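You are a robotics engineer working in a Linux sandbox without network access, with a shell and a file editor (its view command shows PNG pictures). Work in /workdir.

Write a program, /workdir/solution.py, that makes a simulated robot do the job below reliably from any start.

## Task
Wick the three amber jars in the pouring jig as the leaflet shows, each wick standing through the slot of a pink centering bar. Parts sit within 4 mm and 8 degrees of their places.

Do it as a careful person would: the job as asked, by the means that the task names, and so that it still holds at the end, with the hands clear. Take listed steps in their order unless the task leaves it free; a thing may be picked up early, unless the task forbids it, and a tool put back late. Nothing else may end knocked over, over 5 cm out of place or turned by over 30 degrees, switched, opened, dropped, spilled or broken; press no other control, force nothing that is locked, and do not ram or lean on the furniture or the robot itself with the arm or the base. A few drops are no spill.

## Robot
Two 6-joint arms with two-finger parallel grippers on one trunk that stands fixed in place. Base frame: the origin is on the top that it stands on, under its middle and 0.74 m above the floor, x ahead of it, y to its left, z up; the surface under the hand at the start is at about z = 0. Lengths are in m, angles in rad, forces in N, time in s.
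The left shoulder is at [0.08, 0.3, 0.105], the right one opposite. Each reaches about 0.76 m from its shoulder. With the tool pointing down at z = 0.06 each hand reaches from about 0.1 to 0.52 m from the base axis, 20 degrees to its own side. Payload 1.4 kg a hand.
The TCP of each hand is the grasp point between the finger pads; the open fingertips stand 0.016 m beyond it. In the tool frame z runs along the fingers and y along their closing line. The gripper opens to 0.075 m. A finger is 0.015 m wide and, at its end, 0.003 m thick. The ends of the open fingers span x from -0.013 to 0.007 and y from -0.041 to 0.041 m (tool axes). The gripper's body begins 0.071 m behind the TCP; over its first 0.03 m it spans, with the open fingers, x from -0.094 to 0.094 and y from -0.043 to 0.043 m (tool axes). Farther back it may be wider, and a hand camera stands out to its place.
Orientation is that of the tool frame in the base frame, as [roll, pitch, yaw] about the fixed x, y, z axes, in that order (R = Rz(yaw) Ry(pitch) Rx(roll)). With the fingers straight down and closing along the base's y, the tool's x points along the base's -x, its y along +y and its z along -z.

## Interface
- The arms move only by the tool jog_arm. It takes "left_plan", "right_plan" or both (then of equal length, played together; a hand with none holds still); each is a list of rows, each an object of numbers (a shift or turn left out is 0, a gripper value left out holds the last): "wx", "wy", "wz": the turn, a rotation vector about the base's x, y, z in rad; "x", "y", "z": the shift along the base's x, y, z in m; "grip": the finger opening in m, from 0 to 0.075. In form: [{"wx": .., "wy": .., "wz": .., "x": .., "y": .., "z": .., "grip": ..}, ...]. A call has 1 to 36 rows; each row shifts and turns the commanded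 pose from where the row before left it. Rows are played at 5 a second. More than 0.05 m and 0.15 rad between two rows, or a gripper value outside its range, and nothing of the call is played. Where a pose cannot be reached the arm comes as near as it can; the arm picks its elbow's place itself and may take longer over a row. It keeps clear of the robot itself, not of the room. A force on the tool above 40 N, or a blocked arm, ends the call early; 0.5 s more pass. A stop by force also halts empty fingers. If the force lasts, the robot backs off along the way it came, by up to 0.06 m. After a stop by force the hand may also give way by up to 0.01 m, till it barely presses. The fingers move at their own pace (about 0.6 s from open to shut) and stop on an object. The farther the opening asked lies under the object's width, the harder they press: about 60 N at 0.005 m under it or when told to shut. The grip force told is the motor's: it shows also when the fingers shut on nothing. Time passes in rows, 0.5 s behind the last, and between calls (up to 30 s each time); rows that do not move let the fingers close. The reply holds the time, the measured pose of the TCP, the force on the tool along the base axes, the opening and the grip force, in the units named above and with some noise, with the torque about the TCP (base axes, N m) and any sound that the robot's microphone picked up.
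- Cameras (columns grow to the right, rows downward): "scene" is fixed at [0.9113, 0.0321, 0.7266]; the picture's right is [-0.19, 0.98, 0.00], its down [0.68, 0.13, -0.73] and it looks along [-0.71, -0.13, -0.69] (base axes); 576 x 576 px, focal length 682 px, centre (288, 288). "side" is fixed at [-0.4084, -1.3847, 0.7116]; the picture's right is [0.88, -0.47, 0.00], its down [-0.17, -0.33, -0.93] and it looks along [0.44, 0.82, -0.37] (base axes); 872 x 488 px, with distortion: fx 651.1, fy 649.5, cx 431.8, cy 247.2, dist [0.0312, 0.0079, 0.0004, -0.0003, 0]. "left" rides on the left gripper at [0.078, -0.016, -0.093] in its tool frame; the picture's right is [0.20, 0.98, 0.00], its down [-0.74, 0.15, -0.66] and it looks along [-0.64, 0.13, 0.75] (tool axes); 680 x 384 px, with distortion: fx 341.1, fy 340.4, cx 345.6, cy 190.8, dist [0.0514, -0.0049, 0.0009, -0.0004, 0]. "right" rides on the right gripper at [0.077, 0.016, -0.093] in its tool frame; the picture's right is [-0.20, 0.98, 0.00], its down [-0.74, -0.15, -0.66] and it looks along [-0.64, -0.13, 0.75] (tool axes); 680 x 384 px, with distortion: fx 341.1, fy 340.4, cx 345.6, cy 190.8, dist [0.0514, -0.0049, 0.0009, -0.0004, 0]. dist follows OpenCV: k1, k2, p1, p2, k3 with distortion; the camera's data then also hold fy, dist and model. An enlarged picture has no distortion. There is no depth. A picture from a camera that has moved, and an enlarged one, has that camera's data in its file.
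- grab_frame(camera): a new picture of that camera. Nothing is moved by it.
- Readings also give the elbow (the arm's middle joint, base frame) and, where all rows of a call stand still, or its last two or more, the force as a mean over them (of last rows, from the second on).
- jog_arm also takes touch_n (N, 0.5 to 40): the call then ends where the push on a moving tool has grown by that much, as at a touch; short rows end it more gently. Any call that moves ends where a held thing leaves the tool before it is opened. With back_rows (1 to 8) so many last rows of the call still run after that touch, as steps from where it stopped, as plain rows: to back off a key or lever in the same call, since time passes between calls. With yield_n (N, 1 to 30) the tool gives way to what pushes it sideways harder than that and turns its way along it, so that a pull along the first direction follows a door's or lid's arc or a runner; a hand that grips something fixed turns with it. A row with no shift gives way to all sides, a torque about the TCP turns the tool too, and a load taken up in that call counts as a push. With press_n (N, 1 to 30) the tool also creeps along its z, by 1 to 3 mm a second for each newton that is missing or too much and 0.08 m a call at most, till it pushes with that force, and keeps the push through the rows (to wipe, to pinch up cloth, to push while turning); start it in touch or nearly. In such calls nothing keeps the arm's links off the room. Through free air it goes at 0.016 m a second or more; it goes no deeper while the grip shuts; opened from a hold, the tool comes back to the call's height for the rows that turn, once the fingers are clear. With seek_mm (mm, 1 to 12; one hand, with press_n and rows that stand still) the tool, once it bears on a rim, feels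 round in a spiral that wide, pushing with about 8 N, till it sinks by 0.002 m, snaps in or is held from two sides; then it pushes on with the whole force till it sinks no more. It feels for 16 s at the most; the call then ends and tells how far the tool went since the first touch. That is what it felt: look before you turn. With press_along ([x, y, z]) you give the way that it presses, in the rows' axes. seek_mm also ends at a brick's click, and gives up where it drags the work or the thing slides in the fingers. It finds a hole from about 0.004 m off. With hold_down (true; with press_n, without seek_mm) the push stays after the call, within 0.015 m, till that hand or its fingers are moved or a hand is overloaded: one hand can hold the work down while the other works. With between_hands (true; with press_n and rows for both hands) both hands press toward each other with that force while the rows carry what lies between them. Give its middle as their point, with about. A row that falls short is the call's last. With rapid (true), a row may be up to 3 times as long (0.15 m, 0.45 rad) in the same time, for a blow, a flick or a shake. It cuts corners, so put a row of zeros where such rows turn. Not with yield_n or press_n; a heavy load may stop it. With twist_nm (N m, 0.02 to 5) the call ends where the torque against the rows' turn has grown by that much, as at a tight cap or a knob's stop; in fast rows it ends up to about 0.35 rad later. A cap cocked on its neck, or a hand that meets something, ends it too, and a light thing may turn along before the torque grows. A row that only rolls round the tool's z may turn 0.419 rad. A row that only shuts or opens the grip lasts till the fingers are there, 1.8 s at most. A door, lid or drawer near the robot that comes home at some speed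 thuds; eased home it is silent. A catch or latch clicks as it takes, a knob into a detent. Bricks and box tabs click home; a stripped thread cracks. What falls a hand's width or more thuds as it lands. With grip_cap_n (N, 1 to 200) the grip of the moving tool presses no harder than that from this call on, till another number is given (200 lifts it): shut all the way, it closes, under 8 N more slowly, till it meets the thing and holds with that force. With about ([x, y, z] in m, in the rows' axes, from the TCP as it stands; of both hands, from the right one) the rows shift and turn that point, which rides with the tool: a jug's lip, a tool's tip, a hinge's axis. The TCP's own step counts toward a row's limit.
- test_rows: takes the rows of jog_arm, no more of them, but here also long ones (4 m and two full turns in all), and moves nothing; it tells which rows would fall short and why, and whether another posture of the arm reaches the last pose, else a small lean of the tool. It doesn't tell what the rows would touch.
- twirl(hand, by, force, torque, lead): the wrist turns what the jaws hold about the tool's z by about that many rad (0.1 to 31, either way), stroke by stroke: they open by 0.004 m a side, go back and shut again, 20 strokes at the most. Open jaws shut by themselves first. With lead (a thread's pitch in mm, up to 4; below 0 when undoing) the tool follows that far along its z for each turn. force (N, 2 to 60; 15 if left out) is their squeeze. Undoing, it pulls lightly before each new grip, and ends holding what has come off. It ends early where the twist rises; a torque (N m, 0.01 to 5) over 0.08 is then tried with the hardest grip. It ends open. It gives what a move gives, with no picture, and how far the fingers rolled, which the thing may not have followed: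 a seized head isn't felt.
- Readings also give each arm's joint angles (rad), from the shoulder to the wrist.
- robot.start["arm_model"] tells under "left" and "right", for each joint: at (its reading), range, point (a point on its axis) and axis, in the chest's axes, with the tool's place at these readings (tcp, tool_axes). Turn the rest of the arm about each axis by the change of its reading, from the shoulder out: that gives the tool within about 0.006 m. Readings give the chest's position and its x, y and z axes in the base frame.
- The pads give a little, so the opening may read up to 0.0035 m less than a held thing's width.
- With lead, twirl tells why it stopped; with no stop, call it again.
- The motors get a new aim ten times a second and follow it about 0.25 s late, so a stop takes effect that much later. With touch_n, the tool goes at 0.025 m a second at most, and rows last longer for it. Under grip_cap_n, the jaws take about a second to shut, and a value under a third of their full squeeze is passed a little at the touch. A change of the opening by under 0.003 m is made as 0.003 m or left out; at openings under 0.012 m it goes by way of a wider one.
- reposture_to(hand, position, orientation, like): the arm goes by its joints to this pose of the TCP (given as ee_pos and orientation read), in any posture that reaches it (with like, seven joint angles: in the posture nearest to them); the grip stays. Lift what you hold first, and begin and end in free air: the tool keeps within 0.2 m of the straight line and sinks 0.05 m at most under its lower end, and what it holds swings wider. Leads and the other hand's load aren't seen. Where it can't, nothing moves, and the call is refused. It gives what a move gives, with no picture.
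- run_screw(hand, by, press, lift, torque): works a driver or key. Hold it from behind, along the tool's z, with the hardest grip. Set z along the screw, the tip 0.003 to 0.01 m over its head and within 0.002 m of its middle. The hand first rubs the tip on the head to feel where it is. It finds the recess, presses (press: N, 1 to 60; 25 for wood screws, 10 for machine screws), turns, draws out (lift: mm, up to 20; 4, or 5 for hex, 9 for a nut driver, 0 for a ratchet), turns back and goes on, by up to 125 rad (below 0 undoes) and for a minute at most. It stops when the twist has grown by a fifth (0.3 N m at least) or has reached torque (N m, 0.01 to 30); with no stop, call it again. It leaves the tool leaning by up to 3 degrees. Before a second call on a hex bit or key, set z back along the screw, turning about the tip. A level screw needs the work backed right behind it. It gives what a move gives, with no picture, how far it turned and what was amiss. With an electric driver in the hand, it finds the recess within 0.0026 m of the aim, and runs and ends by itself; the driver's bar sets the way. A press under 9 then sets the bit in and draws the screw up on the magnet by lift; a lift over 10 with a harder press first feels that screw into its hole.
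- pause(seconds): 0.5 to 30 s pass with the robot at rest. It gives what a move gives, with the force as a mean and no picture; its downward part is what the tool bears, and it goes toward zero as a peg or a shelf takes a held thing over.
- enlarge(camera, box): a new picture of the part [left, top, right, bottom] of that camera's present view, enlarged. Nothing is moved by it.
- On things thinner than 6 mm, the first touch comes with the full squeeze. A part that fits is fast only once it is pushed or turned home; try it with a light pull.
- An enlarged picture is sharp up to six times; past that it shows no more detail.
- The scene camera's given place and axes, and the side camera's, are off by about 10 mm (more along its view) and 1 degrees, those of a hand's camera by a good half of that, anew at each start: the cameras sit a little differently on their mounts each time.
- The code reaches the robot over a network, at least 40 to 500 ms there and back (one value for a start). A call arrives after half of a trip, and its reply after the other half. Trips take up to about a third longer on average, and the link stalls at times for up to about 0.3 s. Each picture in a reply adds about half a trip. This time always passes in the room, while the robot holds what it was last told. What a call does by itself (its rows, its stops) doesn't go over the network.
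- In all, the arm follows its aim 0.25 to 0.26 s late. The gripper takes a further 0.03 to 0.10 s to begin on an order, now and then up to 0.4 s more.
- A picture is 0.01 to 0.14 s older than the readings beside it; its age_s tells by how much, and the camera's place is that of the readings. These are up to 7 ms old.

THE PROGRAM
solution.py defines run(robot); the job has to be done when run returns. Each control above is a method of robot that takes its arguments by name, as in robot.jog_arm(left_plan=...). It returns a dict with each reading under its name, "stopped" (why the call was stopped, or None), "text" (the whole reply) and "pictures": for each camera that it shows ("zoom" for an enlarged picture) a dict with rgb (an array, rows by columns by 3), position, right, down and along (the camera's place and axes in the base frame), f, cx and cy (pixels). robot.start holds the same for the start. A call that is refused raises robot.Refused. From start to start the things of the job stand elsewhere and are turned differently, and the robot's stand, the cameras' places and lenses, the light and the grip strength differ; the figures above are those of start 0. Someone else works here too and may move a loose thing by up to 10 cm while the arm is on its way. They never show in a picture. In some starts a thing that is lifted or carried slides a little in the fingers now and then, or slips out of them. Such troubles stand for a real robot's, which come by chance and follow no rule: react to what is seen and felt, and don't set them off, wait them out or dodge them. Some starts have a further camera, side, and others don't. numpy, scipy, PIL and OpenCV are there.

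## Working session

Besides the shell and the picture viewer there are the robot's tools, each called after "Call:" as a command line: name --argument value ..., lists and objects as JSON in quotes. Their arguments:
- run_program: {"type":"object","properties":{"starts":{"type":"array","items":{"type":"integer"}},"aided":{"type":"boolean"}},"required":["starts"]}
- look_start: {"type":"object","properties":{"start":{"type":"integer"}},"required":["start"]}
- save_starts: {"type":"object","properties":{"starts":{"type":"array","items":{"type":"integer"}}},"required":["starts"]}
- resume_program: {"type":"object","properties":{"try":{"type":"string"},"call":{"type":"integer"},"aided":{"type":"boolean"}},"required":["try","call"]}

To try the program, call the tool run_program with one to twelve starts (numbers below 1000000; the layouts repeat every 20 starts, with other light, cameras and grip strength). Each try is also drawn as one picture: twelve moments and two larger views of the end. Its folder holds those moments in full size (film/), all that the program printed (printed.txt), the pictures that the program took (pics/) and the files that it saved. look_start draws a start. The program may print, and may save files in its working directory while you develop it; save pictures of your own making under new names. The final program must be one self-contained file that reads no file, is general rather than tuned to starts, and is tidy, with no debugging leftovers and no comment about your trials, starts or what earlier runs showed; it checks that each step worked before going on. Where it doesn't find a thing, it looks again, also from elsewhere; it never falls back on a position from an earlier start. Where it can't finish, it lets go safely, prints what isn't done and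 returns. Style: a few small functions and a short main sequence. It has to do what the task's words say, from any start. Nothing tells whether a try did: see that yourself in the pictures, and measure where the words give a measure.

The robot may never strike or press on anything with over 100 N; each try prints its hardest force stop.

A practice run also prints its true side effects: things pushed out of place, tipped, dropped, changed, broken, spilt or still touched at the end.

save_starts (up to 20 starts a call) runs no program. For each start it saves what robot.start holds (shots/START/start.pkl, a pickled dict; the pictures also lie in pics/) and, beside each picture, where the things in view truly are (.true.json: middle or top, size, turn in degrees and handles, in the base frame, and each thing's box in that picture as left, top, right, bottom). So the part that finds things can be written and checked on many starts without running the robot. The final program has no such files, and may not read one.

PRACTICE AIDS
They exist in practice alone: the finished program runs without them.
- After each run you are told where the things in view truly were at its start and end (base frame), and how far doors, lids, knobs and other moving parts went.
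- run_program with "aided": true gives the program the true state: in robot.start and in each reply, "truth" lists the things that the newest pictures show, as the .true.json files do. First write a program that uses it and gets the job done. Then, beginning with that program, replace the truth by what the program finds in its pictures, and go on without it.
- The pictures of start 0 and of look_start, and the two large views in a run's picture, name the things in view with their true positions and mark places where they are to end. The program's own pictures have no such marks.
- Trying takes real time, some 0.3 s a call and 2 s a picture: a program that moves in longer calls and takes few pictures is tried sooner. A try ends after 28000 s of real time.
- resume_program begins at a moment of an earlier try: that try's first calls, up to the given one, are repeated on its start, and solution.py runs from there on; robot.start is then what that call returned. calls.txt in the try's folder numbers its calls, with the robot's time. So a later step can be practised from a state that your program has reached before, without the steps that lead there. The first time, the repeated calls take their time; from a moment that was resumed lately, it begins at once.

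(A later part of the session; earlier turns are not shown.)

Call:
run_program --starts '[722,723,724,725,726,727]' --aided false

```text
start 722: the program ran to its end; ended at 601 s after 630 calls; force stops 0; side effects: none; picture: runs/049_start722/film.png
truly, at the start (base frame, m): amber jar middle [0.285, 0.18, 0.042], turned -90.0 degrees; wooden wick middle [0.395, 0.015, 0.058], turned -82.0 degrees; centering bar middle [0.252, -0.304, 0.008], turned 0.0 degrees; amber jar middle [0.391, 0.121, 0.042], turned 41.0 degrees; wooden wick middle [0.395, -0.045, 0.058], turned -100.0 degrees; centering bar middle [0.242, -0.223, 0.02], turned 106.0 degrees; amber jar middle [0.476, 0.134, 0.042], turned -1.0 degrees; wooden wick middle [0.395, -0.105, 0.058], turned -87.0 degrees; centering bar middle [0.478, -0.242, 0.02], turned 62.0 degrees; yellow tea towel middle [0.363, -0.442, 0.008], its own corners [[0.211, -0.397, 0.001], [0.213, -0.528, 0.001], [0.258, -0.487, 0.006], [0.424, -0.334, 0.001]], 35% lying open; wicking board middle [0.355, -0.02, 0.01], turned -90.0 degrees; pouring jig middle [0.28, -0.02, 0.023], turned -90.0 degrees; leaflet middle [0.628, -0.031, 0.133], turned -89.0 degrees
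truly, at the end (base frame, m): amber jar middle [0.28, -0.021, 0.048], turned -126.0 degrees; wooden wick middle [0.281, 0.068, 0.069], turned -92.0 degrees; centering bar middle [0.28, -0.109, 0.081], turned 90.0 degrees; amber jar middle [0.28, -0.109, 0.048], turned 2.0 degrees; wooden wick middle [0.281, -0.108, 0.069], turned -91.0 degrees; centering bar middle [0.28, -0.021, 0.081], turned 90.0 degrees; amber jar middle [0.28, 0.067, 0.048], turned -49.0 degrees; wooden wick middle [0.281, -0.02, 0.069], turned -91.0 degrees; centering bar middle [0.28, 0.067, 0.081], turned 90.0 degrees; yellow tea towel middle [0.363, -0.442, 0.008], its own corners [[0.211, -0.397, 0.001], [0.213, -0.528, 0.001], [0.258, -0.487, 0.006], [0.424, -0.334, 0.001]], 35% lying open; wicking board middle [0.355, -0.02, 0.01], turned -90.0 degrees; leaflet middle [0.628, -0.031, 0.133], turned -89.0 degrees; pouring jig middle [0.28, -0.02, 0.023], turned -90.0 degrees
All jars are in place.
All wicks are in place.
All bars are in place.

start 723: the program ran to its end; ended at 888 s after 735 calls; force stops 0; side effects: none; picture: runs/049_start723/film.png
truly, at the start (base frame, m): amber jar middle [0.135, 0.008, 0.03], turned 134.0 degrees; wooden wick middle [0.345, 0.015, 0.058], turned -82.0 degrees; centering bar middle [0.266, -0.24, 0.02], turned -179.0 degrees; amber jar middle [0.332, 0.092, 0.042], turned 72.0 degrees; wooden wick middle [0.345, -0.045, 0.058], turned -100.0 degrees; centering bar middle [0.147, -0.169, 0.008], turned 83.0 degrees; amber jar middle [0.428, -0.056, 0.042], turned -100.0 degrees; wooden wick middle [0.345, -0.105, 0.058], turned -87.0 degrees; centering bar middle [0.409, -0.23, 0.02], turned -99.0 degrees; yellow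 tea towel middle [0.313, -0.442, 0.008], its own corners [[0.161, -0.397, 0.001], [0.163, -0.528, 0.001], [0.208, -0.487, 0.006], [0.374, -0.334, 0.001]], 35% lying open; wicking board middle [0.305, -0.02, 0.01], turned -90.0 degrees; leaflet middle [0.58, -0.034, 0.133], turned -91.0 degrees; pouring jig middle [0.23, -0.02, 0.023], turned -90.0 degrees
truly, at the end (base frame, m): amber jar middle [0.23, -0.109, 0.048], turned 102.0 degrees; wooden wick middle [0.23, 0.069, 0.069], turned -91.0 degrees; centering bar middle [0.231, -0.021, 0.081], turned -90.0 degrees; amber jar middle [0.23, 0.069, 0.048], turned 38.0 degrees; wooden wick middle [0.23, -0.108, 0.069], turned -89.0 degrees; centering bar middle [0.231, 0.069, 0.081], turned 90.0 degrees; amber jar middle [0.231, -0.021, 0.048], turned -79.0 degrees; wooden wick middle [0.23, -0.02, 0.069], turned -89.0 degrees; centering bar middle [0.231, -0.109, 0.081], turned -90.0 degrees; yellow tea towel middle [0.313, -0.442, 0.008], its own corners [[0.161, -0.397, 0.001], [0.163, -0.528, 0.001], [0.208, -0.487, 0.006], [0.374, -0.334, 0.001]], 35% lying open; wicking board middle [0.305, -0.02, 0.01], turned -90.0 degrees; leaflet middle [0.58, -0.034, 0.133], turned -91.0 degrees; pouring jig middle [0.23, -0.02, 0.023], turned -90.0 degrees
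Trouble: a jar is not where it was
All jars are in place.
All wicks are in place.
All bars are in place.

start 724: the program ran to its end; ended at 665 s after 674 calls; force stops 0; side effects: none; picture: runs/049_start724/film.png
truly, at the start (base frame, m): amber jar middle [0.338, 0.248, 0.042], turned 26.0 degrees; wooden wick middle [0.395, 0.065, 0.058], turned -82.0 degrees; centering bar middle [0.314, -0.213, 0.02], turned -158.0 degrees; amber jar middle [0.452, 0.184, 0.042], turned -140.0 degrees; wooden wick middle [0.395, 0.005, 0.058], turned -100.0 degrees; centering bar middle [0.201, -0.173, 0.015], turned -65.0 degrees; amber jar middle [0.483, 0.101, 0.042], turned -95.0 degrees; wooden wick middle [0.395, -0.055, 0.058], turned -87.0 degrees; centering bar middle [0.472, -0.227, 0.018], turned 68.0 degrees; yellow tea towel middle [0.363, -0.392, 0.008], its own corners [[0.211, -0.347, 0.001], [0.213, -0.478, 0.001], [0.258, -0.437, 0.006], [0.424, -0.284, 0.001]], 35% lying open; wicking board middle [0.355, 0.03, 0.01], turned -90.0 degrees; pouring jig middle [0.28, 0.03, 0.023], turned -90.0 degrees; leaflet middle [0.634, 0.02, 0.133], turned -89.0 degrees
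truly, at the end (base frame, m): amber jar middle [0.28, 0.119, 0.048], turned 1.0 degrees; wooden wick middle [0.281, 0.118, 0.069], turned -90.0 degrees; centering bar middle [0.28, -0.059, 0.081], turned -90.0 degrees; amber jar middle [0.28, 0.029, 0.048], turned -164.0 degrees; wooden wick middle [0.28, 0.03, 0.069], turned -89.0 degrees; centering bar middle [0.28, 0.119, 0.081], turned -90.0 degrees; amber jar middle [0.28, -0.059, 0.048], turned -132.0 degrees; wooden wick middle [0.279, -0.058, 0.069], turned -90.0 degrees; centering bar middle [0.28, 0.029, 0.081], turned 90.0 degrees; yellow tea towel middle [0.363, -0.392, 0.008], its own corners [[0.211, -0.347, 0.001], [0.213, -0.478, 0.001], [0.258, -0.437, 0.006], [0.424, -0.284, 0.001]], 35% lying open; wicking board middle [0.355, 0.03, 0.01], turned -90.0 degrees; leaflet middle [0.634, 0.02, 0.133], turned -89.0 degrees; pouring jig middle [0.28, 0.03, 0.023], turned -90.0 degrees
All jars are in place.
All wicks are in place.
All bars are in place.

start 725: the program ran to its end; ended at 881 s after 761 calls; force stops 0; side effects: none; picture: runs/049_start725/film.png
truly, at the start (base frame, m): amber jar middle [0.285, 0.23, 0.042], turned -90.0 degrees; wooden wick middle [0.395, 0.065, 0.058], turned -82.0 degrees; centering bar middle [0.306, -0.19, 0.02], turned -176.0 degrees; amber jar middle [0.455, 0.192, 0.042], turned 55.0 degrees; wooden wick middle [0.395, 0.005, 0.058], turned -100.0 degrees; centering bar middle [0.191, -0.209, 0.011], turned 50.0 degrees; amber jar middle [0.352, 0.315, 0.03], turned 85.0 degrees; wooden wick middle [0.395, -0.055, 0.058], turned -87.0 degrees; centering bar middle [0.412, -0.138, 0.02], turned 93.0 degrees; yellow tea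 towel middle [0.363, -0.392, 0.008], its own corners [[0.211, -0.347, 0.001], [0.213, -0.478, 0.001], [0.258, -0.437, 0.006], [0.424, -0.284, 0.001]], 35% lying open; wicking board middle [0.355, 0.03, 0.01], turned -90.0 degrees; pouring jig middle [0.28, 0.03, 0.023], turned -90.0 degrees; leaflet middle [0.63, -0.008, 0.133], turned -91.0 degrees
truly, at the end (base frame, m): amber jar middle [0.28, -0.059, 0.048], turned -128.0 degrees; wooden wick middle [0.28, 0.03, 0.069], turned -89.0 degrees; centering bar middle [0.28, 0.029, 0.081], turned -90.0 degrees; amber jar middle [0.28, 0.119, 0.048], turned 53.0 degrees; wooden wick middle [0.281, 0.118, 0.069], turned -89.0 degrees; centering bar middle [0.28, 0.119, 0.081], turned 90.0 degrees; amber jar middle [0.28, 0.029, 0.048], turned 54.0 degrees; wooden wick middle [0.281, -0.058, 0.069], turned -91.0 degrees; centering bar middle [0.28, -0.059, 0.081], turned 90.0 degrees; yellow tea towel middle [0.363, -0.392, 0.008], its own corners [[0.211, -0.347, 0.001], [0.213, -0.478, 0.001], [0.258, -0.437, 0.006], [0.424, -0.284, 0.001]], 35% lying open; leaflet middle [0.63, -0.008, 0.133], turned -91.0 degrees; wicking board middle [0.355, 0.03, 0.01], turned -90.0 degrees; pouring jig middle [0.28, 0.03, 0.023], turned -90.0 degrees
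Trouble: a jar slipped out of the fingers
Trouble: a jar slipped out of the fingers
Trouble: a jar slipped out of the fingers
All jars are in place.
All wicks are in place.
All bars are in place.

start 726: the program ran to its end; ended at 754 s after 672 calls; force stops 0; side effects: none; picture: runs/049_start726/film.png
truly, at the start (base frame, m): amber jar middle [0.299, 0.211, 0.03], turned 106.0 degrees; wooden wick middle [0.345, -0.035, 0.058], turned -82.0 degrees; centering bar middle [0.275, -0.282, 0.02], turned -119.0 degrees; amber jar middle [0.412, 0.07, 0.042], turned 21.0 degrees; wooden wick middle [0.345, -0.095, 0.058], turned -100.0 degrees; centering bar middle [0.176, -0.335, 0.015], turned -60.0 degrees; amber jar middle [0.426, -0.052, 0.042], turned -9.0 degrees; wooden wick middle [0.345, -0.155, 0.058], turned -87.0 degrees; centering bar middle [0.409, -0.33, 0.017], turned 66.0 degrees; yellow tea towel middle [0.313, -0.492, 0.008], its own corners [[0.161, -0.447, 0.001], [0.163, -0.578, 0.001], [0.208, -0.537, 0.006], [0.374, -0.384, 0.001]], 35% lying open; wicking board middle [0.305, -0.07, 0.01], turned -90.0 degrees; leaflet middle [0.575, -0.07, 0.133], turned -90.0 degrees; pouring jig middle [0.23, -0.07, 0.023], turned -90.0 degrees
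truly, at the end (base frame, m): amber jar middle [0.231, -0.071, 0.048], turned 72.0 degrees; wooden wick middle [0.23, 0.017, 0.069], turned -89.0 degrees; centering bar middle [0.229, -0.159, 0.081], turned -89.0 degrees; amber jar middle [0.23, 0.017, 0.048], turned -4.0 degrees; wooden wick middle [0.23, -0.07, 0.069], turned -91.0 degrees; centering bar middle [0.231, -0.071, 0.081], turned 90.0 degrees; amber jar middle [0.23, -0.159, 0.048], turned 12.0 degrees; wooden wick middle [0.23, -0.158, 0.069], turned -91.0 degrees; centering bar middle [0.231, 0.017, 0.081], turned -90.0 degrees; yellow tea towel middle [0.313, -0.492, 0.008], its own corners [[0.161, -0.447, 0.001], [0.163, -0.578, 0.001], [0.208, -0.537, 0.006], [0.374, -0.384, 0.001]], 35% lying open; wicking board middle [0.305, -0.07, 0.01], turned -90.0 degrees; leaflet middle [0.575, -0.07, 0.133], turned -90.0 degrees; pouring jig middle [0.23, -0.07, 0.023], turned -90.0 degrees
Trouble: a jar is not where it was
All jars are in place.
All wicks are in place.
All bars are in place.

start 727: the program ran to its end; ended at 756 s after 675 calls; force stops 0; side effects: none; picture: runs/049_start727/film.png
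truly, at the start (base frame, m): amber jar middle [0.309, 0.304, 0.036], turned 78.0 degrees; wooden wick middle [0.395, 0.065, 0.058], turned -82.0 degrees; centering bar middle [0.338, -0.234, 0.016], turned 60.0 degrees; amber jar middle [0.474, -0.056, 0.042], turned -143.0 degrees; wooden wick middle [0.395, 0.005, 0.058], turned -100.0 degrees; centering bar middle [0.191, -0.033, 0.012], turned -94.0 degrees; amber jar middle [0.472, 0.176, 0.042], turned -180.0 degrees; wooden wick middle [0.395, -0.055, 0.058], turned -87.0 degrees; centering bar middle [0.476, -0.2, 0.02], turned 105.0 degrees; yellow tea towel middle [0.363, -0.392, 0.008], its own corners [[0.211, -0.347, 0.001], [0.213, -0.478, 0.001], [0.258, -0.437, 0.006], [0.424, -0.284, 0.001]], 35% lying open; wicking board middle [0.355, 0.03, 0.01], turned -90.0 degrees; pouring jig middle [0.28, 0.03, 0.023], turned -90.0 degrees; leaflet middle [0.632, 0.006, 0.133], turned -91.0 degrees
truly, at the end (base frame, m): amber jar middle [0.281, 0.119, 0.048], turned 17.0 degrees; wooden wick middle [0.281, 0.118, 0.069], turned -89.0 degrees; centering bar middle [0.28, 0.029, 0.081], turned 90.0 degrees; amber jar middle [0.28, -0.059, 0.048], turned -133.0 degrees; wooden wick middle [0.28, 0.03, 0.069], turned -91.0 degrees; centering bar middle [0.281, 0.119, 0.081], turned -90.0 degrees; amber jar middle [0.281, 0.029, 0.048], turned 137.0 degrees; wooden wick middle [0.28, -0.058, 0.069], turned -90.0 degrees; centering bar middle [0.28, -0.059, 0.081], turned -90.0 degrees; yellow tea towel middle [0.363, -0.392, 0.008], its own corners [[0.211, -0.347, 0.001], [0.213, -0.478, 0.001], [0.258, -0.437, 0.006], [0.424, -0.284, 0.001]], 35% lying open; wicking board middle [0.355, 0.03, 0.01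], turned -90.0 degrees; leaflet middle [0.632, 0.006, 0.133], turned -91.0 degrees; pouring jig middle [0.28, 0.03, 0.023], turned -90.0 degrees
All jars are in place.
All wicks are in place.
All bars are in place.
```

View /workdir/runs/049_start725/film.png

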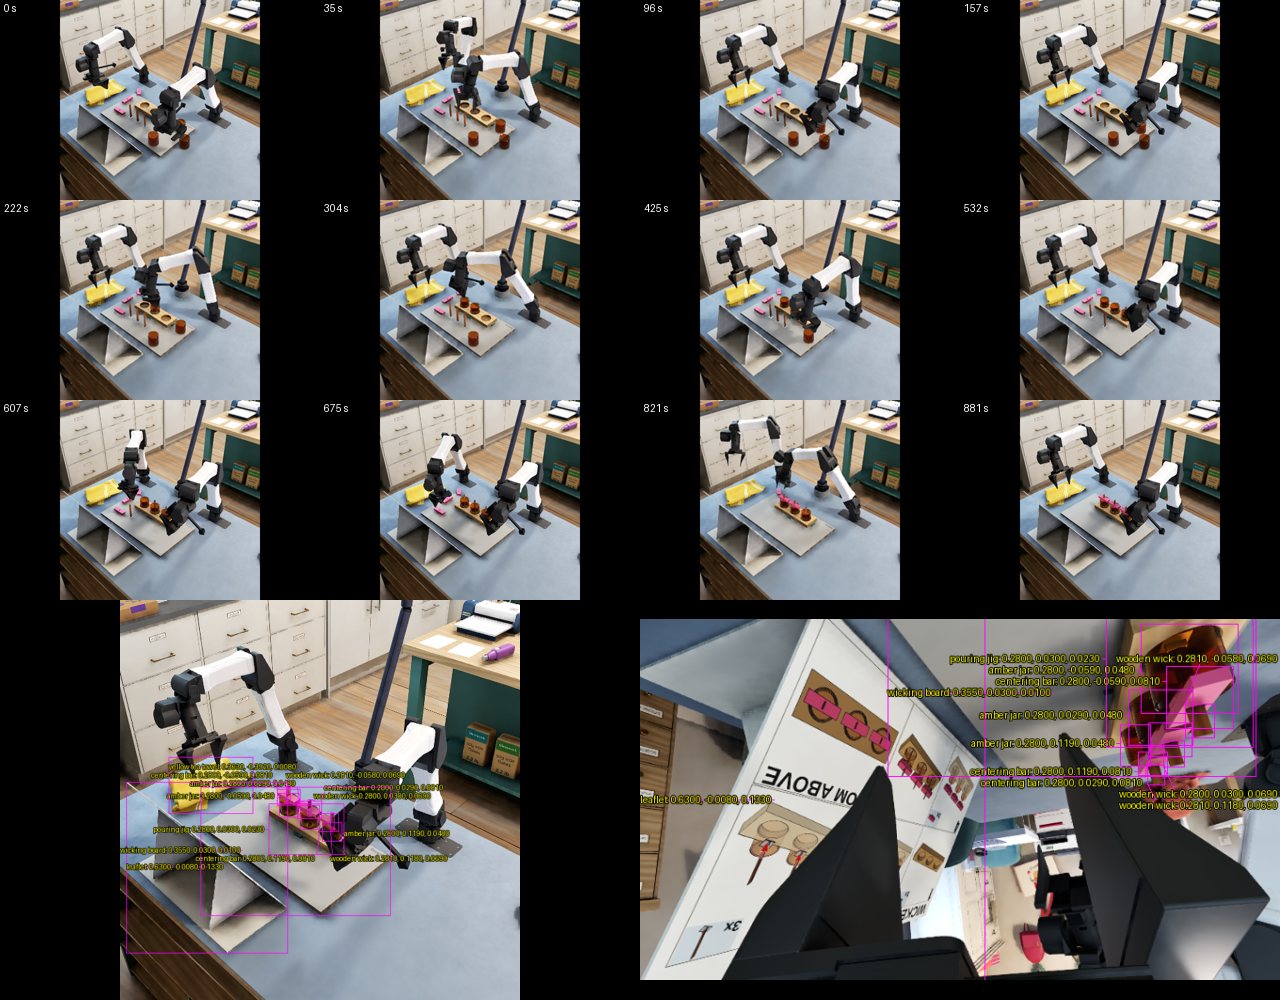

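View /workdir/runs/048_start719/film.png

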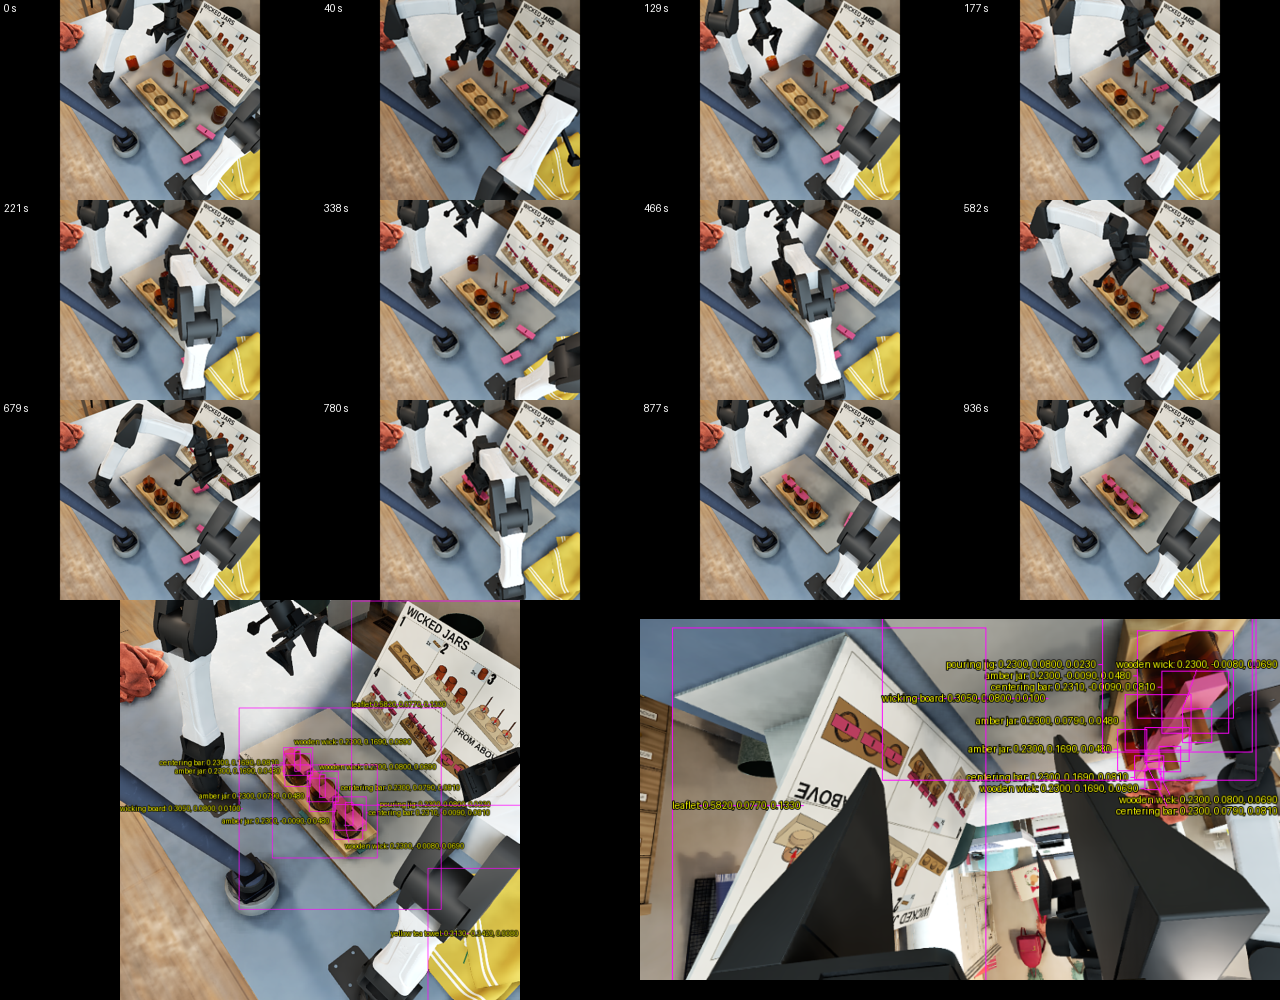

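```bash
cd /workdir; md5sum solution.py runs/04[789]_start7*/solution.py | awk '{print $1}' | sort | uniq -c; for d in runs/04[789]_start7*; do grep Trouble $d/printed.txt | sed "s|^|${d##*start} |"; done | sort | uniq -c; ls runs/049_start725/film runs/049_start725/pics | tail -22
```

```text
     21 65f1389b538dc9757d175311cb1bdc0d
      1 709 Trouble: a bar is not where it was
      1 712 Trouble: a jar is not where it was
      1 714 Trouble: a bar slipped out of the fingers
      3 714 Trouble: a jar is not where it was
      2 714 Trouble: a jar slipped out of the fingers
      1 719 Trouble: a jar slipped out of the fingers
      1 719 Trouble: the fingers did not get a bar
      1 719 Trouble: the right arm cannot reach its aim
      1 721 Trouble: a bar is not where it was
      1 723 Trouble: a jar is not where it was
      3 725 Trouble: a jar slipped out of the fingers
      1 726 Trouble: a jar is not where it was
792_zoom.json
792_zoom.png
795_left.json
795_left.png
796_zoom.json
796_zoom.png
797_zoom.json
797_zoom.png
798_zoom.json
798_zoom.png
799_zoom.json
799_zoom.png
800_zoom.json
800_zoom.png
801_zoom.json
801_zoom.png
802_zoom.json
802_zoom.png
803_zoom.json
803_zoom.png
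804_zoom.json
804_zoom.png
```

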